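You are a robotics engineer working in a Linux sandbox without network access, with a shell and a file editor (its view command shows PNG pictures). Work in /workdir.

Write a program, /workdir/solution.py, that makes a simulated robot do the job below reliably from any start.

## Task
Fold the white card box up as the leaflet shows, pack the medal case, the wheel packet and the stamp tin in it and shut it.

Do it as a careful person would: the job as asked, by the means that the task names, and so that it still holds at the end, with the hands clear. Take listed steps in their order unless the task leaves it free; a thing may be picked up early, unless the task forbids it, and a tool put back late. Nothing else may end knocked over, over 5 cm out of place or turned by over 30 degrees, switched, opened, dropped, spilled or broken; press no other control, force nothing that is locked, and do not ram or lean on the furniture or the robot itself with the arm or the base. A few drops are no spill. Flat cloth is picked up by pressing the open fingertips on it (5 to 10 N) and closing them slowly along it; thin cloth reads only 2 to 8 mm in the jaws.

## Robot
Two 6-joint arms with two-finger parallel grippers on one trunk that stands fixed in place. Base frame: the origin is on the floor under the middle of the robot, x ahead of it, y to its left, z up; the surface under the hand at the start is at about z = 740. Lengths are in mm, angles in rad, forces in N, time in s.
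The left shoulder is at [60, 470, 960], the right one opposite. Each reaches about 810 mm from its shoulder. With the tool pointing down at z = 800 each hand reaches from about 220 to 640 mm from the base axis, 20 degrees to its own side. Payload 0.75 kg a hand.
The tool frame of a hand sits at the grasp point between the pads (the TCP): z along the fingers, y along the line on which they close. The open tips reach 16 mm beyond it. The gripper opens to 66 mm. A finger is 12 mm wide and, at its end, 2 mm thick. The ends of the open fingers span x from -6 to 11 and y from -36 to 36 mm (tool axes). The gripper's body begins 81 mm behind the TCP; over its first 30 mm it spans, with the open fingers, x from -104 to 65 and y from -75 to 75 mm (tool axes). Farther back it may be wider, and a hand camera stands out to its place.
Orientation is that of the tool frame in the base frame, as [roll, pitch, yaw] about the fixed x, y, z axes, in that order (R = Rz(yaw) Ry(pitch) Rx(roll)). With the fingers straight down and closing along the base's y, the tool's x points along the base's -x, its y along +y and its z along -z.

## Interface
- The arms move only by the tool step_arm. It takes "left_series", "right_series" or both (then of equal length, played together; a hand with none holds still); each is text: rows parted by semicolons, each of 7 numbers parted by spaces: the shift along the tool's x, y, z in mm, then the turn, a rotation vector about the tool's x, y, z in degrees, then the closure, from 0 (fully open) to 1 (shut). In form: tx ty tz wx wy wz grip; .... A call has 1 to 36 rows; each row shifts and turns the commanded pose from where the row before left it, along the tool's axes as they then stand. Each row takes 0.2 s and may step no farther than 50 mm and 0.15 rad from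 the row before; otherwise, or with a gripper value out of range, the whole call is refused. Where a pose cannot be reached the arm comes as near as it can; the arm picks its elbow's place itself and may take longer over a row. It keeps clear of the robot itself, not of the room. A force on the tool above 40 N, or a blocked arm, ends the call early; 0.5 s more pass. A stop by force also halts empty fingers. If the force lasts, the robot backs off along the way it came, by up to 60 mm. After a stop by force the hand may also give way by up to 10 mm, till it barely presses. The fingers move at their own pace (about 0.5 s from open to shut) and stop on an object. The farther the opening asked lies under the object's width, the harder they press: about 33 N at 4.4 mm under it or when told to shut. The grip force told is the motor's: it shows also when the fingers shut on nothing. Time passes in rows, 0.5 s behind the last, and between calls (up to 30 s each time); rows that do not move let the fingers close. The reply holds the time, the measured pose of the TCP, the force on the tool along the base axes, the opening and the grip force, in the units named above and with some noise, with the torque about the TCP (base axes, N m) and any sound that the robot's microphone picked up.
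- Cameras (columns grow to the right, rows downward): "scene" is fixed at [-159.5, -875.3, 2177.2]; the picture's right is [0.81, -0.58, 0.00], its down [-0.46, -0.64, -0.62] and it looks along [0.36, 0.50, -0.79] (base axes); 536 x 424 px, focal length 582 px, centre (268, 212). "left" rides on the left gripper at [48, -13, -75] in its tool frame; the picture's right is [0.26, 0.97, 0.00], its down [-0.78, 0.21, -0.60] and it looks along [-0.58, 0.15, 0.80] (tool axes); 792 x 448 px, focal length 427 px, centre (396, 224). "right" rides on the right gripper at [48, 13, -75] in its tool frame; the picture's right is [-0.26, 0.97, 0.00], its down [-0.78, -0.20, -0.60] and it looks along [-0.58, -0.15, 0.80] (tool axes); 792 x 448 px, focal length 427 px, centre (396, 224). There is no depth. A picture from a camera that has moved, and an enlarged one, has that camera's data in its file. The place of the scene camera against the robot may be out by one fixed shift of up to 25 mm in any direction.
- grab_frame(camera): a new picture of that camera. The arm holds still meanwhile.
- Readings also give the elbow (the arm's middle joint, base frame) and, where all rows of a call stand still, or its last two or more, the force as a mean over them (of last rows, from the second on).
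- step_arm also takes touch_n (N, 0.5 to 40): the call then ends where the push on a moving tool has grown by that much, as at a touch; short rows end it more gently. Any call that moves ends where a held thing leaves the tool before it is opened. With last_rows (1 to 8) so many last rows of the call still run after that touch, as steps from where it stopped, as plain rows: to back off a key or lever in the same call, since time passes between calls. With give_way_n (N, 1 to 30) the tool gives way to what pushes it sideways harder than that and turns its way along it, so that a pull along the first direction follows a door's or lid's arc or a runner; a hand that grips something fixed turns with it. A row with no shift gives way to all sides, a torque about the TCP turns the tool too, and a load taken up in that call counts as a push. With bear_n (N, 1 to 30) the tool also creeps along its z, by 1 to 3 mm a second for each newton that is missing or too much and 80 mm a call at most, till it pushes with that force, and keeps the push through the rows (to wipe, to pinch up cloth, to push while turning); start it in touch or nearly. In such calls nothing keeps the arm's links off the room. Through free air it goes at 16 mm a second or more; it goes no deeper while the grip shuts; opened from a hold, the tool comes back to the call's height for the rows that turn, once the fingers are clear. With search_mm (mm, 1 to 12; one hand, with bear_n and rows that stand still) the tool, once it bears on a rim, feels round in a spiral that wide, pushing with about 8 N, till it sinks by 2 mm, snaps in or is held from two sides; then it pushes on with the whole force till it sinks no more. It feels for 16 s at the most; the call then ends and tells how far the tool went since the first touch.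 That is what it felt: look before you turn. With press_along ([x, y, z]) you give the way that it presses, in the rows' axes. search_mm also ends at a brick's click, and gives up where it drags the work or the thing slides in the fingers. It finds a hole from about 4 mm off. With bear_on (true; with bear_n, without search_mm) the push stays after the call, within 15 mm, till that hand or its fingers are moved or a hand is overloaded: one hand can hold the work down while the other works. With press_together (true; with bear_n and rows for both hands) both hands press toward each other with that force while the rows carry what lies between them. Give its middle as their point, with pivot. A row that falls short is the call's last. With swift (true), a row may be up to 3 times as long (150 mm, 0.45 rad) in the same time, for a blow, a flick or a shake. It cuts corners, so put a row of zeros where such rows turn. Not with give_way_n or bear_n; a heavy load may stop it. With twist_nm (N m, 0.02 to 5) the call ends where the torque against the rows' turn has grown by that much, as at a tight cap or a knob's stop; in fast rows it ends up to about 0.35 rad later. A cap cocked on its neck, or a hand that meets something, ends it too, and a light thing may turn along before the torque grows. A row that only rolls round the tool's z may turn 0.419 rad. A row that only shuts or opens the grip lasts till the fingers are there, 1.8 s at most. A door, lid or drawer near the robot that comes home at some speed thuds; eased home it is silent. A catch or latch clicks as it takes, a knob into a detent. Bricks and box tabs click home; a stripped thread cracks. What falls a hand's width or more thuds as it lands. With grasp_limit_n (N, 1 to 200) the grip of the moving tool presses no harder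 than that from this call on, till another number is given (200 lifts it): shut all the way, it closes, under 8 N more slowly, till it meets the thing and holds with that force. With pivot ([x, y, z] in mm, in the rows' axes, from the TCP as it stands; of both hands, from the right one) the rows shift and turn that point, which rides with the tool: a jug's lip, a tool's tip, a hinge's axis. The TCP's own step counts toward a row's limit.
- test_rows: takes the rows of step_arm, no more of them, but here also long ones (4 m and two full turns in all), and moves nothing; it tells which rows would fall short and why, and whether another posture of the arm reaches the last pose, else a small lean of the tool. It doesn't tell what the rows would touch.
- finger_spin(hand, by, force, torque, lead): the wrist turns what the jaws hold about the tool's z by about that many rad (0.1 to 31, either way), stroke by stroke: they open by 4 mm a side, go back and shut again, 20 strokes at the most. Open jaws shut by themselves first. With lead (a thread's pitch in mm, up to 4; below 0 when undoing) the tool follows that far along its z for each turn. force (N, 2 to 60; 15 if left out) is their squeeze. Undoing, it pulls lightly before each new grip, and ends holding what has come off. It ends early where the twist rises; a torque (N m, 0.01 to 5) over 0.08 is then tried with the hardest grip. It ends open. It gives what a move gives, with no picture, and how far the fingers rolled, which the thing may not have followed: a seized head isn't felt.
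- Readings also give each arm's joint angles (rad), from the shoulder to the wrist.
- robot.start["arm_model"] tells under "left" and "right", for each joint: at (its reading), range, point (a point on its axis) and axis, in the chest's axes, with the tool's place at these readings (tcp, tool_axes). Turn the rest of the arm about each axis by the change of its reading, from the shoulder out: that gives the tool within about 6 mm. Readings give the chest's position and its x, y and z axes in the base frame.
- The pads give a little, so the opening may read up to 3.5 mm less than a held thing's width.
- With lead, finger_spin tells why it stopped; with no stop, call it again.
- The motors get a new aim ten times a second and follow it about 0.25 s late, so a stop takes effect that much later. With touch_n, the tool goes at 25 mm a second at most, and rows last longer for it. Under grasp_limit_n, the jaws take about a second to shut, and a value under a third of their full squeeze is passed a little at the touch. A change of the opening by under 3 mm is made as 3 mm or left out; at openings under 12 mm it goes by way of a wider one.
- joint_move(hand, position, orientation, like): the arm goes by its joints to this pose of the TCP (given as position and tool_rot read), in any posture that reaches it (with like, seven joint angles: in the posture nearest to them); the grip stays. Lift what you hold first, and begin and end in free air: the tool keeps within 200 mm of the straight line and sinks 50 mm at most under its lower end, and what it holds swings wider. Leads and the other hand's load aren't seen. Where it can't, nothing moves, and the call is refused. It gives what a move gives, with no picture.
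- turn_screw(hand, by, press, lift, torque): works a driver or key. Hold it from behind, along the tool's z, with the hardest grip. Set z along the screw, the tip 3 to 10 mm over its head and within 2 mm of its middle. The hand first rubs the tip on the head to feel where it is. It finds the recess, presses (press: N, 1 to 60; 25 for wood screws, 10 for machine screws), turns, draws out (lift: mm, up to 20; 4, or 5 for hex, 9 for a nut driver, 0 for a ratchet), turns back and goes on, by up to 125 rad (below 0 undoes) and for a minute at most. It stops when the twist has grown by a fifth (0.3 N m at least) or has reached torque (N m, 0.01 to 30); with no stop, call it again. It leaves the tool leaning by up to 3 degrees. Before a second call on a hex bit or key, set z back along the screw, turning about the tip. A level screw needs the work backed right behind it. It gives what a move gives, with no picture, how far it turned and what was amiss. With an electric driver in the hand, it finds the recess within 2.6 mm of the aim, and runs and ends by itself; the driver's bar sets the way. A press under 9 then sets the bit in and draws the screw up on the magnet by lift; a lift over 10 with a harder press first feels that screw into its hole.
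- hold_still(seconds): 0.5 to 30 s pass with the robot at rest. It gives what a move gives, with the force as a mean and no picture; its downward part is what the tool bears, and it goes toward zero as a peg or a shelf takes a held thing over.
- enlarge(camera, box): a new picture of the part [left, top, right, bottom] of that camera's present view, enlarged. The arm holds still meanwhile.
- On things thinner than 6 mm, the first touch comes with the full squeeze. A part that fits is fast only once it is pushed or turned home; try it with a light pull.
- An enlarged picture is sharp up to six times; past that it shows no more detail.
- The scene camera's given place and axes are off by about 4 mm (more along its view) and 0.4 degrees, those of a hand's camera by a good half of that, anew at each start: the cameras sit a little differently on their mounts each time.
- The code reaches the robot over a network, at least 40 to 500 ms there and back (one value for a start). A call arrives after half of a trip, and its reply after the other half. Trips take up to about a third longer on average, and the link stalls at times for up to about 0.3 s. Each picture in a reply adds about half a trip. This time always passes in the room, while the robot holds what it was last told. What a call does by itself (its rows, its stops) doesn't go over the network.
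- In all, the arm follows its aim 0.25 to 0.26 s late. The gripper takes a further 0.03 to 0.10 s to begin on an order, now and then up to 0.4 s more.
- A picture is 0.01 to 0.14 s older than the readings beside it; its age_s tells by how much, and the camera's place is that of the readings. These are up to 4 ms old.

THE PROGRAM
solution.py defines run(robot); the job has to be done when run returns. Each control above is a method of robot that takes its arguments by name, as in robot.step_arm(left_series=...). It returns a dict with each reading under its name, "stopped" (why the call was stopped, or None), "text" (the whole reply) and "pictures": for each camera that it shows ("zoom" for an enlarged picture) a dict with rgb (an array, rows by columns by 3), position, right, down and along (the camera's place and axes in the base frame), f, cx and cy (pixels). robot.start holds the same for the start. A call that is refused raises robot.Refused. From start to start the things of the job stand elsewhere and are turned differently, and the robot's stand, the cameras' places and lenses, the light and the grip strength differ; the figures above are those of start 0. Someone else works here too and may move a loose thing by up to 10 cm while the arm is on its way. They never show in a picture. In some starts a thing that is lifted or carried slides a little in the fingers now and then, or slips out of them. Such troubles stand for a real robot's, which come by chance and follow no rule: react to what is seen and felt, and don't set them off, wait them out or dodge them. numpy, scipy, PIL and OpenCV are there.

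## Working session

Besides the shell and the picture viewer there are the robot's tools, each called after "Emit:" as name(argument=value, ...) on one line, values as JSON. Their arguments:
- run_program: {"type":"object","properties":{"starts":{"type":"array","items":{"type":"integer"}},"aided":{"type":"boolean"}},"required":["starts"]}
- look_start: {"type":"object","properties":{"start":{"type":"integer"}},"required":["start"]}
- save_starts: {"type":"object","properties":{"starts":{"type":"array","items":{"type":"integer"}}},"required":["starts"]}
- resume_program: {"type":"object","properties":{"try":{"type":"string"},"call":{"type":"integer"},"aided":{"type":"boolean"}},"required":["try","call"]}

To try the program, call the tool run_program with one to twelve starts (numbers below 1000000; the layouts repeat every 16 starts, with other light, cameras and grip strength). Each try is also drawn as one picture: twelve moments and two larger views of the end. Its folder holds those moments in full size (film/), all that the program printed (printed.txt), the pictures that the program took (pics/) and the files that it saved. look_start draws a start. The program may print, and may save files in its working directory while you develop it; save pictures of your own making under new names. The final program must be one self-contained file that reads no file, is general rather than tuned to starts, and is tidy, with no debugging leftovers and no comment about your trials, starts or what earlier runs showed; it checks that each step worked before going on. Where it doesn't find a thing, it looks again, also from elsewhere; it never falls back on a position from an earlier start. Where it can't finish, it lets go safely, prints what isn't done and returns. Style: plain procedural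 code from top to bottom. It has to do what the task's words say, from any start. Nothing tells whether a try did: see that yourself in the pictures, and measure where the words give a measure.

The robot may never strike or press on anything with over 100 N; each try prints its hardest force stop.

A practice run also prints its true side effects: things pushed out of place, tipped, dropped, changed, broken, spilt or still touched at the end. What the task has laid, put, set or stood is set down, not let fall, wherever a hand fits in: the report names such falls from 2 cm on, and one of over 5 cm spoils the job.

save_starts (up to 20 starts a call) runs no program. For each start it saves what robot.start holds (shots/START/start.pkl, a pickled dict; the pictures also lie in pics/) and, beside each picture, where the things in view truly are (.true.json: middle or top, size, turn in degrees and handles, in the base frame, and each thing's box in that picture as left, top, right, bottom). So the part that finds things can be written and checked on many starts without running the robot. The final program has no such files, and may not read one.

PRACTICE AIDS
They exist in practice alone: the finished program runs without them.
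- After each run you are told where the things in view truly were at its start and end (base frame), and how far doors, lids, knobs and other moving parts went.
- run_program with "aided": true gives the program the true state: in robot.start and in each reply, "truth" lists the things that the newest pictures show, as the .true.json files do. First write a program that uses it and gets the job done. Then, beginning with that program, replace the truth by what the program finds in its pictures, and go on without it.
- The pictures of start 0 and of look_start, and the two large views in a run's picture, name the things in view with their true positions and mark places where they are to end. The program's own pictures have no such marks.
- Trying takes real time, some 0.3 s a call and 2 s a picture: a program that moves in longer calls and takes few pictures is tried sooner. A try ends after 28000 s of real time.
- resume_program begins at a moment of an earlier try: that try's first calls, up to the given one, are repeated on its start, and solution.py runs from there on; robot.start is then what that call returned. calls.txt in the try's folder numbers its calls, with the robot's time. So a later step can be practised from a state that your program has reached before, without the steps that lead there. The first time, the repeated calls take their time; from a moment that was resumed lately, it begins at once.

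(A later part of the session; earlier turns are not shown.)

```bash
cd /workdir/tool; ./mk.py cheat=True; cd ..; cat src/h_skills.py
```

```text
# ---------------------------------------------------------------- holding, pinching and pushing card

# Points on the edges of the shut fingers, from the middle of their tips.
SHUT = np.array([[np.interp(d, (0, 18, 42, 60), x), side * np.interp(d, (0, 18, 42, 60), (2, 12, 22, 28)), -d]
                 for x in ((-2, -9, -20, -22), (9, 13, 20, 22)) for side in (-1, 1) for d in range(0, 61, 3)])


def sprung(degrees):
    """About where a crease comes to rest after it was held at this angle."""
    return 0.6 * degrees - 4


def rocked(degrees):
    """The folds with the lid flat on the table and the rest of the blank tipped up."""
    return {'tilt': degrees, 'back': 0.0, 'lid': degrees}


def hold_pose(hold, height=CARD, push=NO_PUSH):
    spot, T, opening = hold
    return at(vec(*spot, height) - lowest_corner(T), T, opening, push)


def plan_pair(hand, options, steps_of, spots, headings=range(0, 360, 30)):
    """The best of the options for a hand, and how the other holds the card down at one of the spots meanwhile."""
    cost, option, swept = choose(hand, options, steps_of)
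    if option is None or not spots:
        return cost, hand, option, None
    steps = steps_of(option)
    shapes = [(Q, t, np.where(standing(Q, t), 3.0, -99.0)) for k in (0, len(steps) // 2, -1) for Q, t, _ in steps[k][1]]
    holds = [(0.5 * k + 0.04 * tilt + 0.08 * (56 - opening),
              (spot, axes(lean(tilt, level(heading)), roll * level(heading + 90)), opening))
             for k, spot in enumerate(spots) for tilt in (10, 25, 40) for heading in headings for roll in (1, -1)
             for opening in (56.0, 30.0, 8.0)]
    extra, hold, _ = choose(other_hand(hand), holds,
                            lambda each: [(hold_pose(each), shapes), (hold_pose(each, 60), shapes[:1])], swept)
    return cost + extra, hand, option, hold


def press(hand, hold, force=16.0, clear=14.0):
    """Press the card to the table with both finger tips, which touch nothing above the height clear."""
    travel(hand, hold_pose(hold, 110))
    move(hand, hold_pose(hold, clear))
    trim(hand)
    state['holder'], state['hold'] = hand, hold_pose(hold, CARD, -force * UP)
    move(hand, hold_pose(hold), state['hold'], step=3)


def braced(push):
    """The holder's move that keeps its hold and adds a push along the table, given in the box frame."""
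    p, R, opening, down = state['hold']
    return {state['holder']: [(p, R, opening, down + box_frame(state['box'])[0] @ push)]}


def unpress():
    move(state['holder'], raised(state['hold'], 0), raised(state['hold'], 110))
    if state['folds']['tilt']:
        state['folds'].update(tilt=0.0, lid=22.0)
    state['holder'] = None


def stages(course, step):
    """Sets of fold angles that lead through a course of such, in steps of at most so many degrees."""
    result = [{**state['folds'], **course[0]}]
    for goal in course[1:]:
        start = result[-1]
        count = int(np.ceil(max(abs(goal[name] - start[name]) for name in goal) / step + 1e-3))
        result += [{**start, **{name: start[name] + (goal[name] - start[name]) * (k + 1) / count for name in goal}}
                   for k in range(count)]
    return result


def pinch_pose(grip, folds, push=NO_PUSH):
    """The pose that pinches a panel at a spot, along a heading in the flat blank, steep enough to clear the table."""
    name, spot, heading, roll = grip
    Q, t = panel_frames({**state['folds'], **folds})[name]
    tip, T = Q @ vec(*spot, 0) + t, axes(Q @ level(heading), roll * Q[:, 2])
    lack = np.radians(47 * (1 - tip[2] / 110)) + np.arcsin(np.clip(T[2, 2], -1, 1))
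    if lack > 0:
        T = rot(lack * unit(np.cross(UP, T[:, 2]))) @ T
    return at(tip - 2.5 * T[:, 0], T, 0.0, push)


def lined_up(grip, folds, opening, farther=0.0):
    """The open hand before the edge that it is to pinch."""
    return backed(pinch_pose(grip, folds), (80 if grip[0] == 'top' else 50) + farther, opening)


def plan_pinch(hand, name, choices, course, opening, spots=(), headings=range(0, 360, 30)):
    """Plan to pinch a panel by one of the choices (price, spot, heading) and lead it through a course of folds."""
    shaped = [(folds, [card_shape(folds, NAMES)]) for folds in stages(course, 45)]

    def steps(grip):
        return [(pose, shaped[0][1]) for pose in (lined_up(grip, course[0], opening),
                                                  backed(pinch_pose(grip, course[0]), 0, opening))] \
            + [(pinch_pose(grip, folds), shapes) for folds, shapes in shaped]

    options = [(price, (name, spot, heading, roll)) for price, spot, heading in choices for roll in (1, -1)]
    return plan_pair(hand, options, steps, spots, headings)


def check_pinch(hand, name):
    if not 0.7 < jaws(hand) < 7:
        raise Trouble('the fingers do not hold the %s' % name.rstrip('+-'))


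def pinch(hand, grip, opening):
    pose = pinch_pose(grip, {})
    travel(hand, raised(lined_up(grip, {}, opening, 20), 25))
    move(hand, lined_up(grip, {}, opening))
    trim(hand)
    move(hand, backed(pose, 0, opening))
    move(hand, pose)
    check_pinch(hand, grip[0])


def lead(hand, grip, course, push_of=lambda folds: NO_PUSH):
    """Lead the pinched panel through a course of folds."""
    way = stages([{}, *course], 10)[1:]
    move(hand, *[pinch_pose(grip, folds, push_of(folds)) for folds in way], step=6)
    state['folds'] = way[-1]
    check_pinch(hand, grip[0])


def release(hand, opening=30.0):
    pose = pose_aimed(hand)
    move(hand, backed(pose, 0, opening), loose=True)
    move(hand, backed(pose, 75, opening), loose=True)


def poke(folds, name, spot, T):
    """Where the shut finger tips are when they touch a panel's outer face at spot.

    Gives the place of the tips, the way into the face, and how far from spot the fingers really touch."""
    Q, t = panel_frames({**state['folds'], **folds})[name]
    fingers = vec(*spot, 0) + SHUT @ T.T @ Q
    depth = np.where(within(PANELS[name][3], fingers), fingers[:, 2], -np.inf)
    return Q @ vec(*spot, -CARD / 2 - depth.max()) + t, Q[:, 2], np.linalg.norm(fingers[depth.argmax(), :2] - spot)


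def push_panel(name, top, targets, spots, force, seconds, giving=lambda angle: {}):
    """Push a panel on to the angle top with shut finger tips and keep it there, while the other hand holds the card.

    giving tells how other folds give way meanwhile."""
    start = state['folds'][name]
    course = [{**giving(angle), name: angle} for angle in np.linspace(start, top, 3)]
    shapes, options = [card_shape(folds, [name, *giving(top)]) for folds in course], []
    for target in targets:
        for tilt, heading, turn in np.ndindex(3, 12, 8):
            T = axes(lean(15 + 14 * tilt, level(30 * heading)), level(45 * turn))
            places, _, astray = zip(*[poke(folds, name, target, T) for folds in course])
            options.append((0.15 * (max(astray) + astray[-1]) + 0.5 * tilt, (target, T, places)))

    def steps(option):
        return [(at(place, option[1]), [shape]) for place, shape in zip(option[2], shapes)]

    def arc(angle, push=0.0):
        place, inward, _ = poke({**giving(angle), name: angle}, name, target, T)
        return at(place, T, 0.0, push * inward)

    hand, (target, T, _), hold = arrange(lambda: cheapest(plan_pair(each, options, steps, spots) for each in HANDS))
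    press(other_hand(hand), hold, 14)
    travel(hand, raised(arc(start - 14), 80))
    move(hand, raised(arc(start - 14), 20))
    trim(hand)
    move(hand, arc(start - 14), *[arc(start + (top - start) * k / 10, force * min(k / 4, 1)) for k in range(11)], step=4)
    wait(seconds)
    free = max(start, sprung(top)) - 22
    move(hand, *[arc(angle) for angle in np.linspace(top, free, 8)], raised(arc(free), 80), step=6)
    state['folds'][name] = max(start + 6, sprung(top))
    unpress()


# ---------------------------------------------------------------- moving the goods


def grasp_pose(place, grip, opening, height=0.0):
    """The pose that holds a good at place, or this much higher."""
    turn, tilt = grip
    T = rot_z(place[3] + turn) @ axes(lean(tilt, X), Y)
    return place[:3] + (6 + height) * UP - TIP * T[:, 2] - 3 * T[:, 0], T, opening, NO_PUSH


def plan_good(name, goal):
    """The hand, its grip and the good's yaw at the goal, for taking a good to the place goal."""
    place, size, shapes = state['goods'].pop(name), GOODS[name], [card_shape({})]
    options = [(0.1 * abs(tilt), ((turn, tilt), goal + [0, 0, 0, flip - turn]))
               for turn in np.arange(symmetry(name)) * 2 * np.pi / symmetry(name)
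               for tilt in range(-40, 41, 10) for flip in (0, np.pi)]

    def steps(option):
        return [(grasp_pose(where, option[0], opening, height), shapes) for where, opening, height in
                ((place, 66, 0), (place, 66, 80), *((option[1], size[1] + 6, height) for height in (120, 60, 0)))]

    plan = cheapest(plan_pair(hand, options, steps, ()) for hand in HANDS)
    state['goods'][name] = place
    return plan


def pick(name, goal):
    """Grasp a good in a way that allows setting it down at goal; gives the hand, its grip and the two places."""
    for _ in range(6):
        place = state['goods'][name]
        _, hand, option, _ = plan_good(name, goal)
        if option is None:
            raise Trouble('the %s is out of reach' % name)
        grip, end = option
        park(other_hand(hand))
        travel(hand, grasp_pose(place, grip, 66, 100))
        move(hand, grasp_pose(place, grip, 66, 36))
        trim(hand)
        seek_good(name, [take_view(hand)])
        seen = state['goods'][name]
        turn = wrap((seen[3] - place[3]) * symmetry(name)) / symmetry(name)
        if np.linalg.norm((seen - place)[:2]) < 25 and abs(turn) < 0.25:
            place = vec(*seen[:3], place[3] + turn)
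            move(hand, grasp_pose(place, grip, 66, 24), grasp_pose(place, grip, 66), step=4)
            move(hand, grasp_pose(place, grip, 0), grasp_limit_n=12)
            wait(1)
            if abs(jaws(hand) + 1 - GOODS[name][1]) > 4:
                raise Trouble('the fingers do not hold the %s' % name)
            return hand, grip, place, end
    raise Trouble('the %s does not stay in its place' % name)


def carry_good(hand, name, grip, start, end):
    """Carry the grasped good from start to above end, no higher than what lies between asks for."""
    (p0, R0, *_), (p1, R1, *_) = grasp_pose(start, grip, 0), grasp_pose(end, grip, 0)
    turns = np.linspace(inverse(hand, p0, R0, strict=False), inverse(hand, p1, R1, strict=False), 25)
    poses = [(p, forward(hand, q)[1], 0.0, NO_PUSH) for p, q in zip(np.linspace(p0, p1, 25), turns)]
    shapes, size = [card_shape({})], GOODS[name]
    lattice = np.array([[x, y, 0.25] for x in np.linspace(-0.5, 0.5, 7) for y in np.linspace(-0.5, 0.5, 4)])
    held = (start[:3] + lattice * size @ rot_z(start[3]).T - p0) @ R0

    def lack(pose):
        q = inverse(hand, *pose[:2])
        load = np.c_[pose[0] + held @ pose[1].T, np.full(len(held), 9.0)]
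        return 999 if q is None else tightness(np.vstack([load, balls(hand, q, size[1])]), shapes)

    heights = [min(range(16, 260, 10), key=lambda height: lack(raised(pose, height)) + 0.01 * height) for pose in poses]
    way = [raised(pose, max(heights[max(0, k - 1):k + 2])) for k, pose in enumerate(poses)]
    move(hand, way[0], step=6)
    move(hand, *way[1:], step=14)


def move_good(name, goal):
    """Pick a good up and set it down at the place goal."""
    hand, grip, start, end = pick(name, goal)
    del state['goods'][name]
    try:
        carry_good(hand, name, grip, start, end)
        trim(hand)
        pose = grasp_pose(end, grip, 0)
        expected = end + np.append(pose_now(hand)[0] - pose[0], 0)
        seen, quality = find_good(take_view(hand), name, expected[2])
        if quality > 0.7:
            end = end - np.append(np.clip((seen - expected)[:2], -25, 25), [0, 0])
        move(hand, (vec(*grasp_pose(end, grip, 0)[0][:2], pose_aimed(hand)[0][2]), *pose[1:]))
        move(hand, grasp_pose(end, grip, 0, 10), step=6)
        trim(hand)
        move(hand, grasp_pose(end, grip, 0), step=3)
        move(hand, grasp_pose(end, grip, GOODS[name][1] + 6), loose=True)
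        move(hand, grasp_pose(end, grip, GOODS[name][1] + 6, 75), loose=True, grasp_limit_n=200)
    finally:
        state['goods'][name] = vec(*tips(pose_now(hand))[:2], goal[2], end[3])
    seek_good(name, [take_view(hand)])


# ---------------------------------------------------------------- moving the box

RIM = np.array([[side * x, y, CARD] for side in (1, -1) for x, y in ((85, -190), (135, -140), (135, 135), (122, 260),
                                                                     (65, 325))])


def places_between(start, goal, count):
    return start + np.outer(np.linspace(0, 1, count), np.append((goal - start)[:2], wrap(goal[2] - start[2])))


def rim(box):
    R, origin = box_frame(box)
    return origin + RIM @ R.T


def room_for(box):
    """Whether the box would lie on the table and off the leaflet at this place."""
    R, origin = box_frame(box)
    return cdist(origin + np.outer((-110, 0, 190), R @ Y), state['table']).min(1).max() < 45 \
        and all(gaps(rim(box), Q[None], t[None], *span).min() > 25 for Q, t, *span in state['leaflet'])


def work_places():
    """Places for the box, the handiest first."""
    way = state['way']
    places = sorted(((x, y, turn) for x in range(335, 490, 25) for y in range(-155, 95, 35)
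                     for turn in np.radians(np.arange(-24, 25, 12))),
                    key=lambda each: np.linalg.norm((each - vec(410, -50, 0)) * [1, 0.5, 150]))
    places = [vec(x, way * y, wrap(turn + np.arccos(way))) for x, y, turn in places]
    return [place for place in places if room_for(place)] or [state['box']]


def way_gaps(points, goal):
    """How far points lie from the card's way to the place goal, and from where a hand works before its front there."""
    before = goal - 110 * box_frame(goal)[0] @ Y
    return np.min([card_gaps(points, box) for box in (*places_between(state['box'], goal, 6), before)], axis=0)


def clear_way(goal):
    """Put aside the goods that lie where the box is to go."""
    def put_aside(name):
        place, spots = state['goods'][name], state['table']
        others = [each[:3] for other, each in state['goods'].items() if other != name]
        spots = spots[np.abs(cdist(spots, [shoulder(hand) for hand in HANDS]).min(1) - 440) < 130]
        room = np.min([way_gaps(spots, goal).clip(0, 80), cdist(spots, others).min(1) - 35]
                      + [gaps(spots, Q[None], t[None], *span)[:, 0] - 20 for Q, t, *span in state['leaflet']], axis=0)
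        for k in np.argsort(0.04 * np.linalg.norm(spots - place[:3], axis=1) - room):
            if room[k] > 50 and plan_good(name, np.append(spots[k], 0))[0] < EASY:
                return move_good(name, np.append(spots[k], 0))
        raise Trouble('there is no room for the %s' % name)

    for name in GOODS:
        insist('put the %s aside' % name, lambda attempt: put_aside(name),
               lambda: way_gaps(good_corners(name, state['goods'][name]), goal).min() > 12, 2, False, None)


def can_carry():
    """Whether the flap stands high enough to be pinched."""
    Q, t = panel_frames(state['folds'])['flap']
    return (Q @ vec(0, 305, 0) + t)[2] > (16 if state['folds']['flap'] > 35 else 28)


def carried(pose, box):
    """A pose as it would be if the box took the hand along to the place box."""
    (R0, origin0), (R1, origin1) = box_frame(state['box']), box_frame(box)
    return origin1 + R1 @ R0.T @ (pose[0] - origin0), R1 @ R0.T @ pose[1], pose[2], pose[3]


def plan_carry(goal):
    """The grip on the flap by which the box can be drawn to the place goal, or None."""
    options = [(0.1 * abs(turn), ('flap', (0, 305), turn - 90, roll)) for turn in range(-45, 46, 15) for roll in (1, -1)]
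    return choose(state['lid hand'], options,
                  lambda grip: [(carried(backed(pinch_pose(grip, {}), distance, 40), box), [])
                                for box in places_between(state['box'], goal, 3) for distance in (0, 75)])[1]


def carry_box(goal):
    """Pinch the flap and draw the box over the table to the place goal."""
    hand, grip = state['lid hand'], plan_carry(goal)
    if grip is None:
        raise Trouble('the flap is out of reach')
    pinch(hand, grip, 40)
    move(hand, *[carried(pinch_pose(grip, {}), box) for box in places_between(state['box'], goal, 7)])
    state['box'] = goal
    release(hand, 40)


def shoved(spot, stroke):
    """Where the flat blank ends when a finger tip at a spot on its edge makes a stroke, both in the box frame."""
    turn = 0.0
    for _ in range(6):
        arm = rot_z(turn) @ (spot - vec(0, 68, 0))
        turn += np.cross(arm, stroke / 6)[2] / (150 ** 2 + arm @ arm)
    R, origin = box_frame(state['box'])
    return vec(*(origin + R @ (spot + stroke - rot_z(turn) @ spot))[:2], wrap(state['box'][2] + turn))


def digs_in(hand, pose, way):
    """Whether the table's friction would bend the arm downward, were its finger tips to slide along way."""
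    q = inverse(hand, *pose[:2])
    if q is None:
        return True
    give = compliance(hand, q)[2]
    return give @ way > 0.55 * give[2]


def nudge_box(goal):
    """Shove the flat blank toward the place goal, with the shut finger tips against its edge."""
    edges = [(vec(x, y, 0), -90 * np.sign(y)) for x in (-45, 0, 45) for y in (-184, 323)] \
        + [(vec(side * (122 if y > 150 else 134), y, 0), 90 + 90 * side) for side in (1, -1)
           for y in (-100, -45, 0, 45, 100, 200, 240)]
    shoves = [(spot, level(heading + slant), distance, shoved(spot, distance * level(heading + slant)))
              for spot, heading in edges for slant in (-18, 0, 18) for distance in (40, 80, 120, 160)]
    shoves = [(np.linalg.norm(rim(each[3]) - rim(goal), axis=1).mean(), each) for each in shoves
              if abs(wrap(each[3][2] - state['box'][2])) < 0.3 and room_for(each[3])]
    least = min((miss for miss, _ in shoves), default=0)
    options = [(0.3 * (miss - least) + 0.1 * abs(tilt - 10) + 0.15 * abs(bank),
                (shove, rot(np.radians(bank) * shove[1]) @ axes(lean(tilt, shove[1]), rot_z(turn) @ shove[1])))
               for miss, shove in shoves for tilt in (-35, -20, -5, 10) for bank in (0, 25, -25)
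               for turn in np.radians([90, 270])]

    def pose(option, part, height, push=0.0):
        (spot, way, distance, _), T = option
        return at(spot + (part * (distance + 24) - 26) * way + height * UP - lowest_corner(T), T, 0.0,
                  push * (0.7 * way - UP))

    def steps(hand, option):
        if digs_in(hand, pose(option, 0, 0), box_frame(state['box'])[0] @ option[0][1]):
            return []
        return [(pose(option, part, height), []) for part in (0, 1) for height in (3, 80)]

    _, hand, option, _ = cheapest(plan_pair(each, options, lambda option: steps(each, option), ()) for each in HANDS)
    if option is None:
        raise Trouble('the edge of the blank is out of reach')
    park(other_hand(hand))
    travel(hand, pose(option, 0, 80))
    move(hand, pose(option, 0, 12))
    trim(hand)
    move(hand, pose(option, 0, 0), pose(option, 0, 0, 4), pose(option, 1, 0, 4), step=5)
    move(hand, pose(option, 0.95, 4), pose(option, 0.9, 80))
    state['box'] = option[0][3]


def shift_box(goal):
    """Bring the box to the place goal or, as long as it lies flat, nearer to it."""
    clear_way(goal)
    if can_carry():
        carry_box(goal)
    else:
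        nudge_box(goal)
    look()


def better_place(plan, bound):
    """A place for the box at which a plan costs less than bound, or None."""
    here, goal = state['box'], None
    for k, place in enumerate(work_places()[:120]):
        if bound < EASY - 6 + 0.1 * k:
            break
        state['box'] = place
        cost = plan()[0] + 0.05 * k
        state['box'] = here
        if cost < bound and (not can_carry() or plan_carry(place)):
            goal, bound = place, cost
    return goal


def arrange(plan):
    """Make a plan, which gives its cost first; where that is high, first move the box to where it is lower."""
    best = plan()
    for _ in range(2 if can_carry() else 4):
        goal = better_place(plan, best[0] - 6) if best[0] > EASY else None
        if goal is None:
            break
        shift_box(goal)
        best = plan()
    if best[0] == np.inf:
        raise Trouble('the hands cannot get at the card')
    return best[1:]
```

Emit:
run_program(starts=[1,3,4,7,10,12,14], aided=true)

```text
start 1: the program ran to its end; ended at 2592 s after 791 calls; force stops 4, the hardest at 44 N; side effects: none; picture: runs/077_start1/film.png
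truly, at the start (base frame, mm): white card box middle [512.0, 189.0, 741.0], turned 9.0 degrees; medal case middle [432.0, -158.0, 750.0], turned -52.0 degrees; white card box inside top [512.0, 191.0, 743.0], turned 9.0 degrees; wheel packet middle [333.0, 485.0, 750.0], turned 73.0 degrees; stamp tin middle [598.0, -265.0, 749.0], turned -85.0 degrees; white card box left front ear middle [420.0, 66.0, 741.0], turned to -0.0 degrees (shut 90.0, open 0.0); white card box left back ear middle [387.0, 276.0, 741.0], turned to 0.0 degrees (shut 90.0, open 0.0); white card box left side middle [403.0, 172.0, 741.0], turned to 0.0 degrees (shut 90.0, open 0.0); white card box left lid wing middle [381.0, 381.0, 741.0], turned to 0.0 degrees (shut 90.0, open 0.0); white card box inner wall middle [537.0, 31.0, 741.0], turned to 0.0 degrees (shut 90.0, open 0.0); white card box wall top middle [533.0, 58.0, 741.0], turned to -0.0 degrees (shut 90.0, open 0.0); white card box back wall middle [496.0, 294.0, 741.0], turned to -0.0 degrees (shut 90.0, open 0.0); white card box front wall middle [529.0, 85.0, 741.0], turned to -0.0 degrees (shut 90.0, open 0.0); white card box lid middle [480.0, 393.0, 741.0], turned to 0.0 degrees (shut 90.0, open 0.0); white card box lid flap middle [466.0, 488.0, 741.0], turned to 0.0 degrees (shut 90.0, open 0.0); white card box right back ear middle [605.0, 310.0, 741.0], turned to 0.0 degrees (shut 90.0, open 0.0)
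truly, at the end (base frame, mm): white card box middle [433.0, -182.0, 741.0], turned 0.0 degrees; medal case middle [481.0, -186.0, 753.0], turned -96.0 degrees; white card box inside top [433.0, -180.0, 743.0], turned 0.0 degrees; wheel packet middle [399.0, -143.0, 753.0], turned 178.0 degrees; stamp tin middle [392.0, -186.0, 752.0], turned -2.0 degrees; white card box inner wall middle [433.0, -285.0, 810.0], turned to 1.5 degrees (shut 90.0, open 0.0); white card box left front ear middle [372.0, -259.0, 769.0], turned to 91.2 degrees (shut 90.0, open 0.0); white card box left side middle [344.0, -181.0, 765.0], turned to 81.9 degrees (shut 90.0, open 0.0); white card box wall top middle [433.0, -291.0, 784.0], turned to 47.5 degrees (shut 90.0, open 0.0); white card box lid flap middle [434.0, 92.0, 823.0], turned to 62.6 degrees (shut 90.0, open 0.0); white card box left back ear middle [370.0, -106.0, 769.0], turned to 96.6 degrees (shut 90.0, open 0.0); white card box front wall middle [433.0, -277.0, 761.0], turned to 54.1 degrees (shut 90.0, open 0.0); white card box right front ear middle [494.0, -261.0, 769.0], turned to 88.1 degrees (shut 90.0, open 0.0); white card box right side middle [523.0, -182.0, 765.0], turned to 82.1 degrees (shut 90.0, open 0.0); white card box right back ear middle [497.0, -105.0, 769.0], turned to 93.8 degrees (shut 90.0, open 0.0); white card box back wall middle [434.0, -76.0, 745.0], turned to 7.2 degrees (shut 90.0, open 0.0)
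truly, parts that move: white card box left front ear turns from 90 (shut) to 0 (open) degrees: -0 at the start, -0.7 to 157.3 on the way, 91.2 at the end; white card box left back ear turns from 90 (shut) to 0 (open) degrees: 0 at the start, -4 to 166.5 on the way, 96.6 at the end; white card box left side turns from 90 (shut) to 0 (open) degrees: 0 at the start, 0 to 92.1 on the way, 81.9 at the end; white card box left lid wing turns from 90 (shut) to 0 (open) degrees: 0 at the start, 0 to 156.5 on the way, 93.7 at the end; white card box inner wall turns from 90 (shut) to 0 (open) degrees: 0 at the start, -4.7 to 12.4 on the way, 1.5 at the end; white card box wall top turns from 90 (shut) to 0 (open) degrees: -0 at the start, -2.3 to 114.7 on the way, 47.5 at the end; white card box back wall turns from 90 (shut) to 0 (open) degrees: -0 at the start, -5.4 to 80.6 on the way, 7.2 at the end; white card box front wall turns from 90 (shut) to 0 (open) degrees: -0 at the start, -5.4 to 96.9 on the way, 54.1 at the end

start 3: the program ran to its end; ended at 1993 s after 680 calls; force stops 1, the hardest at 40 N; side effects: none; picture: runs/077_start3/film.png
truly, at the start (base frame, mm): white card box middle [440.0, -101.0, 741.0], turned -5.0 degrees; medal case middle [295.0, -312.0, 750.0], turned 61.0 degrees; white card box inside top [440.0, -99.0, 743.0], turned -5.0 degrees; wheel packet middle [620.0, 256.0, 750.0], turned -31.0 degrees; stamp tin middle [438.0, -396.0, 749.0], turned 29.0 degrees; white card box left back ear middle [338.0, 13.0, 741.0], turned to 0.0 degrees (shut 90.0, open 0.0); white card box left lid wing middle [357.0, 116.0, 741.0], turned to 0.0 degrees (shut 90.0, open 0.0); white card box back wall middle [448.0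, 5.0, 741.0], turned to -0.0 degrees (shut 90.0, open 0.0); white card box left side middle [329.0, -92.0, 741.0], turned to 0.0 degrees (shut 90.0, open 0.0); white card box lid middle [457.0, 105.0, 741.0], turned to 0.0 degrees (shut 90.0, open 0.0); white card box inner wall middle [427.0, -260.0, 741.0], turned to 0.0 degrees (shut 90.0, open 0.0); white card box wall top middle [429.0, -234.0, 741.0], turned to -0.0 degrees (shut 90.0, open 0.0); white card box front wall middle [431.0, -206.0, 741.0], turned to -0.0 degrees (shut 90.0, open 0.0); white card box lid flap middle [464.0, 200.0, 741.0], turned to 0.0 degrees (shut 90.0, open 0.0); white card box right back ear middle [558.0, -5.0, 741.0], turned to 0.0 degrees (shut 90.0, open 0.0); white card box right lid wing middle [557.0, 100.0, 741.0], turned to 0.0 degrees (shut 90.0, open 0.0)
truly, at the end (base frame, mm): white card box middle [514.0, -71.0, 741.0], turned -13.0 degrees; medal case middle [558.0, -92.0, 753.0], turned 85.0 degrees; white card box inside top [515.0, -69.0, 743.0], turned -13.0 degrees; wheel packet middle [499.0, -35.0, 753.0], turned -10.0 degrees; stamp tin middle [470.0, -77.0, 752.0], turned -15.0 degrees; white card box inner wall middle [493.0, -166.0, 814.0], turned to 9.4 degrees (shut 90.0, open 0.0); white card box left lid wing middle [477.0, 136.0, 800.0], turned to 93.4 degrees (shut 90.0, open 0.0); white card box wall top middle [492.0, -171.0, 788.0], turned to 29.2 degrees (shut 90.0, open 0.0); white card box left front ear middle [430.0, -130.0, 775.0], turned to 94.9 degrees (shut 90.0, open 0.0); white card box lid flap middle [573.0, 192.0, 833.0], turned to 63.4 degrees (shut 90.0, open 0.0); white card box front wall middle [494.0, -161.0, 763.0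], turned to 63.7 degrees (shut 90.0, open 0.0); white card box lid middle [557.0, 123.0, 782.0], turned to 12.6 degrees (shut 90.0, open 0.0); white card box right front ear middle [566.0, -160.0, 775.0], turned to 94.5 degrees (shut 90.0, open 0.0); white card box left side middle [420.0, -50.0, 764.0], turned to 66.2 degrees (shut 90.0, open 0.0); white card box left back ear middle [461.0, 18.0, 774.0], turned to 96.9 degrees (shut 90.0, open 0.0); white card box right lid wing middle [636.0, 101.0, 800.0], turned to 91.4 degrees (shut 90.0, open 0.0)
truly, parts that move: white card box left back ear turns from 90 (shut) to 0 (open) degrees: 0 at the start, -5.2 to 162.5 on the way, 96.9 at the end; white card box left lid wing turns from 90 (shut) to 0 (open) degrees: 0 at the start, 0 to 155.9 on the way, 93.4 at the end; white card box back wall turns from 90 (shut) to 0 (open) degrees: -0 at the start, -5.4 to 78.1 on the way, 11.3 at the end; white card box left side turns from 90 (shut) to 0 (open) degrees: 0 at the start, 0 to 92 on the way, 66.2 at the end; white card box lid turns from 90 (shut) to 0 (open) degrees: 0 at the start, 0 to 66.6 on the way, 12.6 at the end; white card box inner wall turns from 90 (shut) to 0 (open) degrees: 0 at the start, -1.7 to 16 on the way, 9.4 at the end; white card box wall top turns from 90 (shut) to 0 (open) degrees: -0 at the start, -2.2 to 114.8 on the way, 29.2 at the end; white card box front wall turns from 90 (shut) to 0 (open) degrees: -0 at the start, -4.9 to 113.8 on the way, 63.7 at the end

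start 4: the program ran to its end; ended at 1939 s after 697 calls; force stops 1, the hardest at 40 N; side effects: none; picture: runs/077_start4/film.png
truly, at the start (base frame, mm): white card box middle [408.0, 31.0, 741.0], turned 29.0 degrees; medal case middle [399.0, -229.0, 750.0], turned -80.0 degrees; white card box inside top [407.0, 32.0, 743.0], turned 29.0 degrees; wheel packet middle [389.0, 464.0, 750.0], turned -15.0 degrees; stamp tin middle [528.0, -261.0, 749.0], turned 75.0 degrees; white card box back wall middle [357.0, 123.0, 741.0], turned to -0.0 degrees (shut 90.0, open 0.0); white card box lid middle [308.0, 211.0, 741.0], turned to -0.0 degrees (shut 90.0, open 0.0); white card box left back ear middle [260.0, 69.0, 741.0], turned to 0.0 degrees (shut 90.0, open 0.0); white card box left front ear middle [363.0, -117.0, 741.0], turned to -0.0 degrees (shut 90.0, open 0.0); white card box left lid wing middle [219.0, 165.0, 741.0], turned to 0.0 degrees (shut 90.0, open 0.0); white card box right back ear middle [454.0, 176.0, 741.0], turned to 0.0 degrees (shut 90.0, open 0.0); white card box left side middle [311.0, -23.0, 741.0], turned to 0.0 degrees (shut 90.0, open 0.0); white card box right lid wing middle [395.0, 262.0, 741.0], turned to 0.0 degrees (shut 90.0, open 0.0); white card box lid flap middle [262.0, 295.0, 741.0], turned to 0.0 degrees (shut 90.0, open 0.0); white card box front wall middle [459.0, -62.0, 741.0], turned to -0.0 degrees (shut 90.0, open 0.0); white card box wall top middle [472.0, -86.0, 741.0], turned to -0.0 degrees (shut 90.0, open 0.0)
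truly, at the end (base frame, mm): white card box middle [466.0, -25.0, 741.0], turned -3.0 degrees; medal case middle [517.0, -30.0, 753.0], turned 7.0 degrees; white card box inside top [466.0, -23.0, 743.0], turned -3.0 degrees; wheel packet middle [452.0, 18.0, 753.0], turned 178.0 degrees; stamp tin middle [429.0, -29.0, 752.0], turned -10.0 degrees; white card box lid flap middle [481.0, 244.0, 832.0], turned to 63.3 degrees (shut 90.0, open 0.0); white card box left lid wing middle [397.0, 173.0, 800.0], turned to 95.2 degrees (shut 90.0, open 0.0); white card box inner wall middle [461.0, -119.0, 815.0], turned to -0.4 degrees (shut 90.0, open 0.0); white card box wall top middle [461.0, -126.0, 789.0], turned to 38.9 degrees (shut 90.0, open 0.0); white card box left front ear middle [392.0, -96.0, 775.0], turned to 95.8 degrees (shut 90.0, open 0.0); white card box lid middle [477.0, 173.0, 782.0], turned to 12.9 degrees (shut 90.0, open 0.0); white card box front wall middle [461.0, -117.0, 763.0], turned to 65.2 degrees (shut 90.0, open 0.0); white card box right front ear middle [532.0, -105.0, 775.0], turned to 93.5 degrees (shut 90.0, open 0.0); white card box left side middle [370.0, -20.0, 763.0], turned to 65.5 degrees (shut 90.0, open 0.0); white card box right lid wing middle [558.0, 164.0, 800.0], turned to 92.7 degrees (shut 90.0, open 0.0); white card box left back ear middle [399.0, 54.0, 774.0], turned to 96.0 degrees (shut 90.0, open 0.0)
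truly, parts that move: white card box back wall turns from 90 (shut) to 0 (open) degrees: -0 at the start, -5 to 76.5 on the way, 28.9 at the end; white card box lid turns from 90 (shut) to 0 (open) degrees: -0 at the start, -0 to 67.6 on the way, 12.9 at the end; white card box left back ear turns from 90 (shut) to 0 (open) degrees: 0 at the start, -5.1 to 161.2 on the way, 96 at the end; white card box left front ear turns from 90 (shut) to 0 (open) degrees: -0 at the start, -1.7 to 159.3 on the way, 95.8 at the end; white card box left lid wing turns from 90 (shut) to 0 (open) degrees: 0 at the start, 0 to 158.8 on the way, 95.2 at the end; white card box right back ear turns from 90 (shut) to 0 (open) degrees: 0 at the start, -5.1 to 155.5 on the way, 92.4 at the end; white card box left side turns from 90 (shut) to 0 (open) degrees: 0 at the start, 0 to 92.2 on the way, 65.5 at the end; white card box right lid wing turns from 90 (shut) to 0 (open) degrees: 0 at the start, 0 to 154.8 on the way, 92.7 at the end

start 7: the program ran to its end; ended at 1844 s after 551 calls; force stops 1, the hardest at 40 N; side effects: none; picture: runs/077_start7/film.png
truly, at the start (base frame, mm): white card box middle [413.0, -3.0, 741.0], turned -165.0 degrees; medal case middle [308.0, -363.0, 750.0], turned -111.0 degrees; white card box inside top [413.0, -5.0, 743.0], turned -165.0 degrees; wheel packet middle [431.0, 272.0, 750.0], turned -121.0 degrees; stamp tin middle [405.0, -373.0, 749.0], turned -21.0 degrees; white card box front wall middle [386.0, 99.0, 741.0], turned to -0.0 degrees (shut 90.0, open 0.0); white card box wall top middle [379.0, 126.0, 741.0], turned to -0.0 degrees (shut 90.0, open 0.0); white card box inner wall middle [372.0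, 152.0, 741.0], turned to 0.0 degrees (shut 90.0, open 0.0); white card box right side middle [306.0, -31.0, 741.0], turned to 0.0 degrees (shut 90.0, open 0.0); white card box left front ear middle [492.0, 129.0, 741.0], turned to -0.0 degrees (shut 90.0, open 0.0); white card box left side middle [520.0, 26.0, 741.0], turned to 0.0 degrees (shut 90.0, open 0.0); white card box back wall middle [440.0, -105.0, 741.0], turned to -0.0 degrees (shut 90.0, open 0.0); white card box right back ear middle [333.0, -133.0, 741.0], turned to 0.0 degrees (shut 90.0, open 0.0); white card box lid flap middle [491.0, -295.0, 741.0], turned to 0.0 degrees (shut 90.0, open 0.0); white card box left back ear middle [547.0, -76.0, 741.0], turned to 0.0 degrees (shut 90.0, open 0.0); white card box right lid wing middle [370.0, -231.0, 741.0], turned to 0.0 degrees (shut 90.0, open 0.0)
truly, at the end (base frame, mm): white card box middle [425.0, 5.0, 741.0], turned -156.0 degrees; medal case middle [308.0, -363.0, 750.0], turned -111.0 degrees; white card box inside top [426.0, 3.0, 743.0], turned -156.0 degrees; wheel packet middle [389.0, 19.0, 753.0], turned 36.0 degrees; stamp tin middle [405.0, -373.0, 749.0], turned -21.0 degrees; white card box lid flap middle [513.0, -189.0, 908.0], turned to 52.5 degrees (shut 90.0, open 0.0); white card box right lid wing middle [417.0, -171.0, 843.0], turned to 97.5 degrees (shut 90.0, open 0.0); white card box lid middle [495.0, -149.0, 829.0], turned to 15.2 degrees (shut 90.0, open 0.0); white card box inner wall middle [386.0, 92.0, 812.0], turned to 7.8 degrees (shut 90.0, open 0.0); white card box left lid wing middle [564.0, -104.0, 843.0], turned to 90.7 degrees (shut 90.0, open 0.0); white card box wall top middle [383.0, 100.0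, 787.0], turned to 41.1 degrees (shut 90.0, open 0.0); white card box right front ear middle [337.0, 52.0, 769.0], turned to 87.8 degrees (shut 90.0, open 0.0); white card box front wall middle [387.0, 90.0, 763.0], turned to 60.7 degrees (shut 90.0, open 0.0); white card box left front ear middle [448.0, 102.0, 769.0], turned to 87.7 degrees (shut 90.0, open 0.0); white card box right back ear middle [400.0, -92.0, 769.0], turned to 90.1 degrees (shut 90.0, open 0.0); white card box back wall middle [467.0, -87.0, 756.0], turned to 35.8 degrees (shut 90.0, open 0.0)
truly, parts that move: white card box front wall turns from 90 (shut) to 0 (open) degrees: -0 at the start, -6.1 to 110 on the way, 60.7 at the end; white card box wall top turns from 90 (shut) to 0 (open) degrees: -0 at the start, -2.7 to 113.7 on the way, 41.1 at the end; white card box inner wall turns from 90 (shut) to 0 (open) degrees: 0 at the start, -2.2 to 22.6 on the way, 7.8 at the end; white card box right side turns from 90 (shut) to 0 (open) degrees: 0 at the start, 0 to 137.8 on the way, 82.2 at the end; white card box left front ear turns from 90 (shut) to 0 (open) degrees: -0 at the start, -3.4 to 152.1 on the way, 87.7 at the end; white card box left side turns from 90 (shut) to 0 (open) degrees: 0 at the start, 0 to 91.9 on the way, 82.8 at the end; white card box back wall turns from 90 (shut) to 0 (open) degrees: -0 at the start, -5.3 to 74.6 on the way, 35.8 at the end; white card box right back ear turns from 90 (shut) to 0 (open) degrees: 0 at the start, -4.8 to 151.3 on the way, 90.1 at the end

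start 10: the program ran to its end; ended at 2134 s after 720 calls; force stops 0; side effects: none; picture: runs/077_start10/film.png
truly, at the start (base frame, mm): white card box middle [337.0, -177.0, 741.0], turned 9.0 degrees; medal case middle [289.0, -449.0, 750.0], turned 124.0 degrees; white card box inside top [337.0, -175.0, 743.0], turned 9.0 degrees; wheel packet middle [391.0, 255.0, 750.0], turned -37.0 degrees; stamp tin middle [468.0, -453.0, 749.0], turned 127.0 degrees; white card box back wall middle [320.0, -73.0, 741.0], turned to -0.0 degrees (shut 90.0, open 0.0); white card box lid middle [304.0, 27.0, 741.0], turned to 0.0 degrees (shut 90.0, open 0.0); white card box left back ear middle [211.0, -91.0, 741.0], turned to 0.0 degrees (shut 90.0, open 0.0); white card box left lid wing middle [205.0, 14.0, 741.0], turned to 0.0 degrees (shut 90.0, open 0.0); white card box right back ear middle [429.0, -55.0, 741.0], turned to 0.0 degrees (shut 90.0, open 0.0); white card box right lid wing middle [403.0, 46.0, 741.0], turned to 0.0 degrees (shut 90.0, open 0.0); white card box left side middle [228.0, -195.0, 741.0], turned to 0.0 degrees (shut 90.0, open 0.0); white card box lid flap middle [289.0, 121.0, 741.0], turned to 0.0 degrees (shut 90.0, open 0.0); white card box right side middle [447.0, -159.0, 741.0], turned to 0.0 degrees (shut 90.0, open 0.0); white card box front wall middle [354.0, -281.0, 741.0], turned to -0.0 degrees (shut 90.0, open 0.0); white card box left front ear middle [245.0, -301.0, 741.0], turned to -0.0 degrees (shut 90.0, open 0.0)
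truly, at the end (base frame, mm): white card box middle [386.0, -179.0, 741.0], turned -7.0 degrees; medal case middle [434.0, -179.0, 753.0], turned -84.0 degrees; white card box inside top [387.0, -177.0, 743.0], turned -7.0 degrees; wheel packet middle [370.0, -128.0, 753.0], turned -7.0 degrees; stamp tin middle [351.0, -172.0, 752.0], turned 168.0 degrees; white card box inner wall middle [374.0, -270.0, 813.0], turned to 3.6 degrees (shut 90.0, open 0.0); white card box wall top middle [373.0, -280.0, 788.0], turned to 44.9 degrees (shut 90.0, open 0.0); white card box left front ear middle [313.0, -244.0, 772.0], turned to 98.2 degrees (shut 90.0, open 0.0); white card box left side middle [295.0, -167.0, 765.0], turned to 76.3 degrees (shut 90.0, open 0.0); white card box front wall middle [374.0, -270.0, 763.0], turned to 63.4 degrees (shut 90.0, open 0.0); white card box left back ear middle [331.0, -94.0, 771.0], turned to 93.5 degrees (shut 90.0, open 0.0); white card box lid flap middle [422.0, 90.0, 829.0], turned to 62.5 degrees (shut 90.0, open 0.0); white card box right front ear middle [439.0, -263.0, 771.0], turned to 93.2 degrees (shut 90.0, open 0.0); white card box right side middle [477.0, -191.0, 765.0], turned to 77.9 degrees (shut 90.0, open 0.0); white card box right back ear middle [461.0, -111.0, 771.0], turned to 92.6 degrees (shut 90.0, open 0.0); white card box back wall middle [400.0, -74.0, 746.0], turned to 9.6 degrees (shut 90.0, open 0.0)
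truly, parts that move: white card box back wall turns from 90 (shut) to 0 (open) degrees: -0 at the start, -5.1 to 77.1 on the way, 9.6 at the end; white card box lid turns from 90 (shut) to 0 (open) degrees: 0 at the start, 0 to 65.9 on the way, 13.5 at the end; white card box left back ear turns from 90 (shut) to 0 (open) degrees: 0 at the start, -5.1 to 157.4 on the way, 93.5 at the end; white card box left lid wing turns from 90 (shut) to 0 (open) degrees: 0 at the start, 0 to 150.7 on the way, 90.1 at the end; white card box right back ear turns from 90 (shut) to 0 (open) degrees: 0 at the start, -5.8 to 157.5 on the way, 92.6 at the end; white card box right lid wing turns from 90 (shut) to 0 (open) degrees: 0 at the start, 0 to 151.7 on the way, 90.8 at the end; white card box left side turns from 90 (shut) to 0 (open) degrees: 0 at the start, 0 to 92 on the way, 76.3 at the end; white card box lid flap turns from 90 (shut) to 0 (open) degrees: 0 at the start, 0 to 106.3 on the way, 62.5 at the end

start 12: the program ran to its end; ended at 2179 s after 724 calls; force stops 0; side effects: none; picture: runs/077_start12/film.png
truly, at the start (base frame, mm): white card box middle [360.0, -125.0, 741.0], turned 0.0 degrees; medal case middle [279.0, -531.0, 750.0], turned 83.0 degrees; white card box inside top [360.0, -124.0, 743.0], turned 0.0 degrees; wheel packet middle [421.0, 268.0, 750.0], turned -180.0 degrees; stamp tin middle [290.0, -427.0, 749.0], turned 32.0 degrees; white card box left back ear middle [249.0, -21.0, 741.0], turned to 0.0 degrees (shut 90.0, open 0.0); white card box back wall middle [360.0, -20.0, 741.0], turned to -0.0 degrees (shut 90.0, open 0.0); white card box left lid wing middle [259.0, 83.0, 741.0], turned to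 0.0 degrees (shut 90.0, open 0.0); white card box lid middle [359.0, 81.0, 741.0], turned to 0.0 degrees (shut 90.0, open 0.0); white card box left side middle [250.0, -126.0, 741.0], turned to 0.0 degrees (shut 90.0, open 0.0); white card box right back ear middle [470.0, -20.0, 741.0], turned to 0.0 degrees (shut 90.0, open 0.0); white card box inner wall middle [361.0, -285.0, 741.0], turned to 0.0 degrees (shut 90.0, open 0.0); white card box right lid wing middle [460.0, 85.0, 741.0], turned to 0.0 degrees (shut 90.0, open 0.0); white card box lid flap middle [359.0, 177.0, 741.0], turned to 0.0 degrees (shut 90.0, open 0.0); white card box right side middle [471.0, -125.0, 741.0], turned to 0.0 degrees (shut 90.0, open 0.0); white card box wall top middle [361.0, -259.0, 741.0], turned to -0.0 degrees (shut 90.0, open 0.0)
truly, at the end (base frame, mm): white card box middle [368.0, -48.0, 741.0], turned -1.0 degrees; medal case middle [408.0, -68.0, 753.0], turned 180.0 degrees; white card box inside top [368.0, -47.0, 743.0], turned -1.0 degrees; wheel packet middle [343.0, -26.0, 753.0], turned -172.0 degrees; stamp tin middle [334.0, -74.0, 752.0], turned 2.0 degrees; white card box lid flap middle [369.0, 25.0, 950.0], turned to -5.6 degrees (shut 90.0, open 0.0); white card box inner wall middle [367.0, -148.0, 797.0], turned to 47.4 degrees (shut 90.0, open 0.0); white card box lid middle [369.0, 44.0, 856.0], turned to 47.3 degrees (shut 90.0, open 0.0); white card box wall top middle [367.0, -165.0, 777.0], turned to 46.6 degrees (shut 90.0, open 0.0); white card box left lid wing middle [286.0, 26.0, 855.0], turned to 86.0 degrees (shut 90.0, open 0.0); white card box left front ear middle [307.0, -122.0, 769.0], turned to 97.1 degrees (shut 90.0, open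 0.0); white card box front wall middle [367.0, -148.0, 758.0], turned to 42.2 degrees (shut 90.0, open 0.0); white card box right lid wing middle [469.0, 37.0, 858.0], turned to 17.4 degrees (shut 90.0, open 0.0); white card box right front ear middle [428.0, -125.0, 769.0], turned to 93.8 degrees (shut 90.0, open 0.0); white card box back wall middle [369.0, 47.0, 761.0], turned to 55.3 degrees (shut 90.0, open 0.0); white card box left back ear middle [306.0, 32.0, 769.0], turned to 88.0 degrees (shut 90.0, open 0.0)
truly, parts that move: white card box left back ear turns from 90 (shut) to 0 (open) degrees: 0 at the start, -5.8 to 159.3 on the way, 88 at the end; white card box back wall turns from 90 (shut) to 0 (open) degrees: -0 at the start, -3.3 to 97.4 on the way, 55.3 at the end; white card box left lid wing turns from 90 (shut) to 0 (open) degrees: 0 at the start, 0 to 148.2 on the way, 86 at the end; white card box lid turns from 90 (shut) to 0 (open) degrees: 0 at the start, 0 to 79.5 on the way, 47.3 at the end; white card box left side turns from 90 (shut) to 0 (open) degrees: 0 at the start, 0 to 92.2 on the way, 82.7 at the end; white card box right back ear turns from 90 (shut) to 0 (open) degrees: 0 at the start, -4.8 to 156.4 on the way, 93.8 at the end; white card box inner wall turns from 90 (shut) to 0 (open) degrees: 0 at the start, -5.6 to 83.4 on the way, 47.4 at the end; white card box right lid wing turns from 90 (shut) to 0 (open) degrees: 0 at the start, 0 to 111.8 on the way, 17.4 at the end

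start 14: the program ran to its end; ended at 214 s after 97 calls; force stops 0; side effects: none; picture: runs/077_start14/film.png
truly, at the start (base frame, mm): white card box middle [439.0, -120.0, 741.0], turned 22.0 degrees; medal case middle [420.0, -405.0, 750.0], turned 86.0 degrees; white card box inside top [438.0, -118.0, 743.0], turned 22.0 degrees; wheel packet middle [534.0, 377.0, 750.0], turned -125.0 degrees; stamp tin middle [279.0, -345.0, 749.0], turned -63.0 degrees; white card box left front ear middle [377.0, -261.0, 741.0], turned to -0.0 degrees (shut 90.0, open 0.0); white card box inner wall middle [499.0, -268.0, 741.0], turned to 0.0 degrees (shut 90.0, open 0.0); white card box wall top middle [489.0, -243.0, 741.0], turned to -0.0 degrees (shut 90.0, open 0.0); white card box front wall middle [479.0, -218.0, 741.0], turned to -0.0 degrees (shut 90.0, open 0.0); white card box left side middle [337.0, -162.0, 741.0], turned to 0.0 degrees (shut 90.0, open 0.0); white card box left lid wing middle [267.0, 36.0, 741.0], turned to 0.0 degrees (shut 90.0, open 0.0); white card box left back ear middle [297.0, -64.0, 741.0], turned to 0.0 degrees (shut 90.0, open 0.0); white card box lid middle [361.0, 71.0, 741.0], turned to 0.0 degrees (shut 90.0, open 0.0); white card box back wall middle [399.0, -22.0, 741.0], turned to -0.0 degrees (shut 90.0, open 0.0); white card box lid flap middle [325.0, 160.0, 741.0], turned to 0.0 degrees (shut 90.0, open 0.0); white card box right lid wing middle [453.0, 112.0, 741.0], turned to 0.0 degrees (shut 90.0, open 0.0)
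truly, at the end (base frame, mm): white card box middle [439.0, -120.0, 741.0], turned 22.0 degrees; medal case middle [420.0, -405.0, 750.0], turned 86.0 degrees; white card box inside top [438.0, -118.0, 743.0], turned 22.0 degrees; wheel packet middle [534.0, 377.0, 750.0], turned -125.0 degrees; stamp tin middle [200.0, -392.0, 749.0], turned -62.0 degrees; white card box lid flap middle [325.0, 160.0, 741.0], turned to 0.0 degrees (shut 90.0, open 0.0); white card box lid middle [361.0, 71.0, 741.0], turned to 0.0 degrees (shut 90.0, open 0.0); white card box left lid wing middle [267.0, 36.0, 741.0], turned to 0.0 degrees (shut 90.0, open 0.0); white card box right lid wing middle [453.0, 112.0, 741.0], turned to 0.0 degrees (shut 90.0, open 0.0); white card box back wall middle [399.0, -22.0, 741.0], turned to -0.0 degrees (shut 90.0, open 0.0); white card box inner wall middle [499.0, -268.0, 741.0], turned to 0.0 degrees (shut 90.0, open 0.0); white card box left back ear middle [297.0, -64.0, 741.0], turned to 0.0 degrees (shut 90.0, open 0.0); white card box wall top middle [489.0, -243.0, 741.0], turned to -0.0 degrees (shut 90.0, open 0.0); leaflet middle [712.0, -248.0, 873.0], turned -87.0 degrees; white card box left front ear middle [377.0, -261.0, 741.0], turned to -0.0 degrees (shut 90.0, open 0.0); white card box right back ear middle [502.0, 19.0, 741.0], turned to 0.0 degrees (shut 90.0, open 0.0)
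truly, parts that move: white card box left front ear turns from 90 (shut) to 0 (open) degrees: -0 at the start, -0 to -0 on the way, -0 at the end; white card box inner wall turns from 90 (shut) to 0 (open) degrees: 0 at the start, 0 to 0 on the way, 0 at the end; white card box wall top turns from 90 (shut) to 0 (open) degrees: -0 at the start, -0 to -0 on the way, -0 at the end; white card box front wall turns from 90 (shut) to 0 (open) degrees: -0 at the start, -0 to -0 on the way, -0 at the end; white card box left side turns from 90 (shut) to 0 (open) degrees: 0 at the start, 0 to 0 on the way, 0 at the end; white card box left lid wing turns from 90 (shut) to 0 (open) degrees: 0 at the start, 0 to 0 on the way, 0 at the end; white card box left back ear turns from 90 (shut) to 0 (open) degrees: 0 at the start, 0 to 0 on the way, 0 at the end; white card box lid turns from 90 (shut) to 0 (open) degrees: 0 at the start, 0 to 0 on the way, 0 at the end
```

```bash
cd /workdir; W=300 tool/br.sh 077 4 12 14 | grep -v '^$'
```

```text
=== 4
 (stamp tin off [4. 1. 0.]) (medal case off [ 5. 0. -4.])
#1 clear_way t=213 
#2 lift the lid off the table t=269 > x=438 y=-70 yaw=19 [c4 from inf] > l=32
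#3 shift_box t=373 > x=407 y=-51 yaw=-0
#4 raise the side walls t=396 [c5] > l=18 T=17 > s+=82 l=23 T=0
#5 raise the side walls t=480 [c7] > l=17 T=16 > s-=82 b=-4 l=22 T=0
#6 fold the ears in t=559 > x=412 y=-48 yaw=12 [c5 from 19] > s+=79 fe+=92
#7 fold the ears in t=660 [c5] > s-=79 fe-=96
#8 fold the ears in t=743 > x=407 yaw=-0 [c6 from 19] > be+=90
#9 fold the ears in t=841 [c7] > be-=97
#10 set the side walls upright t=919 [c5] > s+=83 s-=75
#11 set the side walls upright t=971 [c4] > s-=82
#12 crease the front wall t=1015 > x=386 y=-83 [c6 from 16] > be+=93 l=16 T=15 > f=30 t=71 l=22 T=0
#13 lock the front wall t=1153 [c4] > s+=76 s-=71 f=54 t=38 [c4] > s-=74
#14 fold the wings up t=1294 [c6] > l=28 w+=63
#15 fold the wings up t=1351 > x=409 y=-16 [c5 from 14] > w-=63
#16 fold the flap t=1437 [c1] > l=24 fl=61
#17 fold the wings in t=1503 [c4] > l=7 w+=93 y=-13
#18 fold the wings in t=1571 [c3] > w-=95 x=412
#19 raise the back wall t=1637 > s+=78 x=386 y=56 yaw=-12 [c8 from inf] > b=37 l=16 fl=51
#20 shift_box t=1738 > x=409 y=-15 yaw=0 [c7 from 27]
#21 pack the wheel packet t=1761 (wheel packet off [ 6. -1. 1.]) (wheel packet off [14. 0. -2.])
#22 pack the stamp tin t=1801 
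#23 pack the medal case t=1843 > fe-=91
#24 shut the lid t=1888 !stop t=1912 row 11 (left hand): F 40 N Trying to shut the lid: row 11 (left hand): F 40 N > s+=66 s-=66 fe-=96 f=65 b=12 l=13 fl=63 x=468 y=-31 yaw=-4<run_path>.Failure: could not shut the lidend t=1938 real 3585
=== 12
 (medal case off [-4. -1. -7.])
#1 clear_way t=143 
#2 lift the lid off the table t=187 [c3] > l=32 x=361 y=-122
#3 shift_box t=262 > x=383 y=-55 yaw=-12
#4 raise the side walls t=287 [c7] > l=18 T=16 > s+=82 l=23 T=0
#5 raise the side walls t=372 > y=-153 yaw=-0 [c7 from inf] > l=17 T=15 > s-=82 b=-4 l=22 T=0
#6 fold the ears in t=506 > x=358 y=-85 > [c19 from 17] > s+=78 fe+=94
#7 fold the ears in t=634 [c8] > s-=80 fe-=97
#8 fold the ears in t=704 > x=382 y=-16 yaw=-12 [c6 from 16] > be+=90 b=-0
#9 fold the ears in t=804 [c7] > be-=96
#10 set the side walls upright t=878 [c6]Trying to set the side walls upright: the left hand cannot reach [545. -3. 755.]. > s+=82 s-=72 fe-=91
#11 set the side walls upright t=944 > x=386 y=-49 [c3 from 28] > s-=83
#12 crease the front wall t=1018 [c12] > be+=94 l=15 T=14 > f=30 t=69 l=21 T=0 x=382
#13 lock the front wall t=1134 [c6] !stop t=1174 row 3 (right hand): the held thing left the tool > s+=76 s-=73 fe-=97 f=54 t=37 x=385 y=-46 [c5] > s+=82 s-=82 fe+=81 fe-=94 f=34 t=33 i=47 b=11 l=26
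#14 fold the wings up t=1296 > x=361 y=-50 yaw=0 [c5 from 25] > w+=64
#15 fold the wings up t=1375 > l=28 x=382 yaw=-12 [c5 from 13] > w-=63
#16 fold the flap t=1461 [c1] > fl=60
#17 fold the wings in t=1526 [c4] > b=4 l=20 [c3] > l=15 w+=60
#18 fold the wings in t=1665 [c2] > l=5 w-=87 [c2] > 
#19 raise the back wall t=1792 > y=52 [c7 from inf] > b=37 l=16 fl=48
#20 shift_box t=1939 > x=362 y=-47 yaw=0 [c7 from 22]
#21 pack the wheel packet t=1964 
#22 pack the stamp tin t=2021 (stamp tin off [-3. 2. -1.])
#23 pack the medal case t=2059 > 
#24 shut the lid t=2103 > fe+=94 fe-=97 be-=88 f=42 t=47 b=55 l=47 w+=17 fl=-6 x=368<run_path>.Failure: could not shut the lidend t=2179 real 3807
=== 14
 (stamp tin off [ 1. -2. -7.]) (medal case off [-5. -5. -2.])
#1 clear_way t=176 !t=191 right hand out of reach, approached as far as the arm can: row 16 (row 16: the arm would meet the robot's bodyTrying to put the stamp tin aside: an arm fell short of its aim. > x=439 y=-120 yaw=22 if done(): lambda: way_gaps(good_corners(name, state['goods'][name]), goal).m
```

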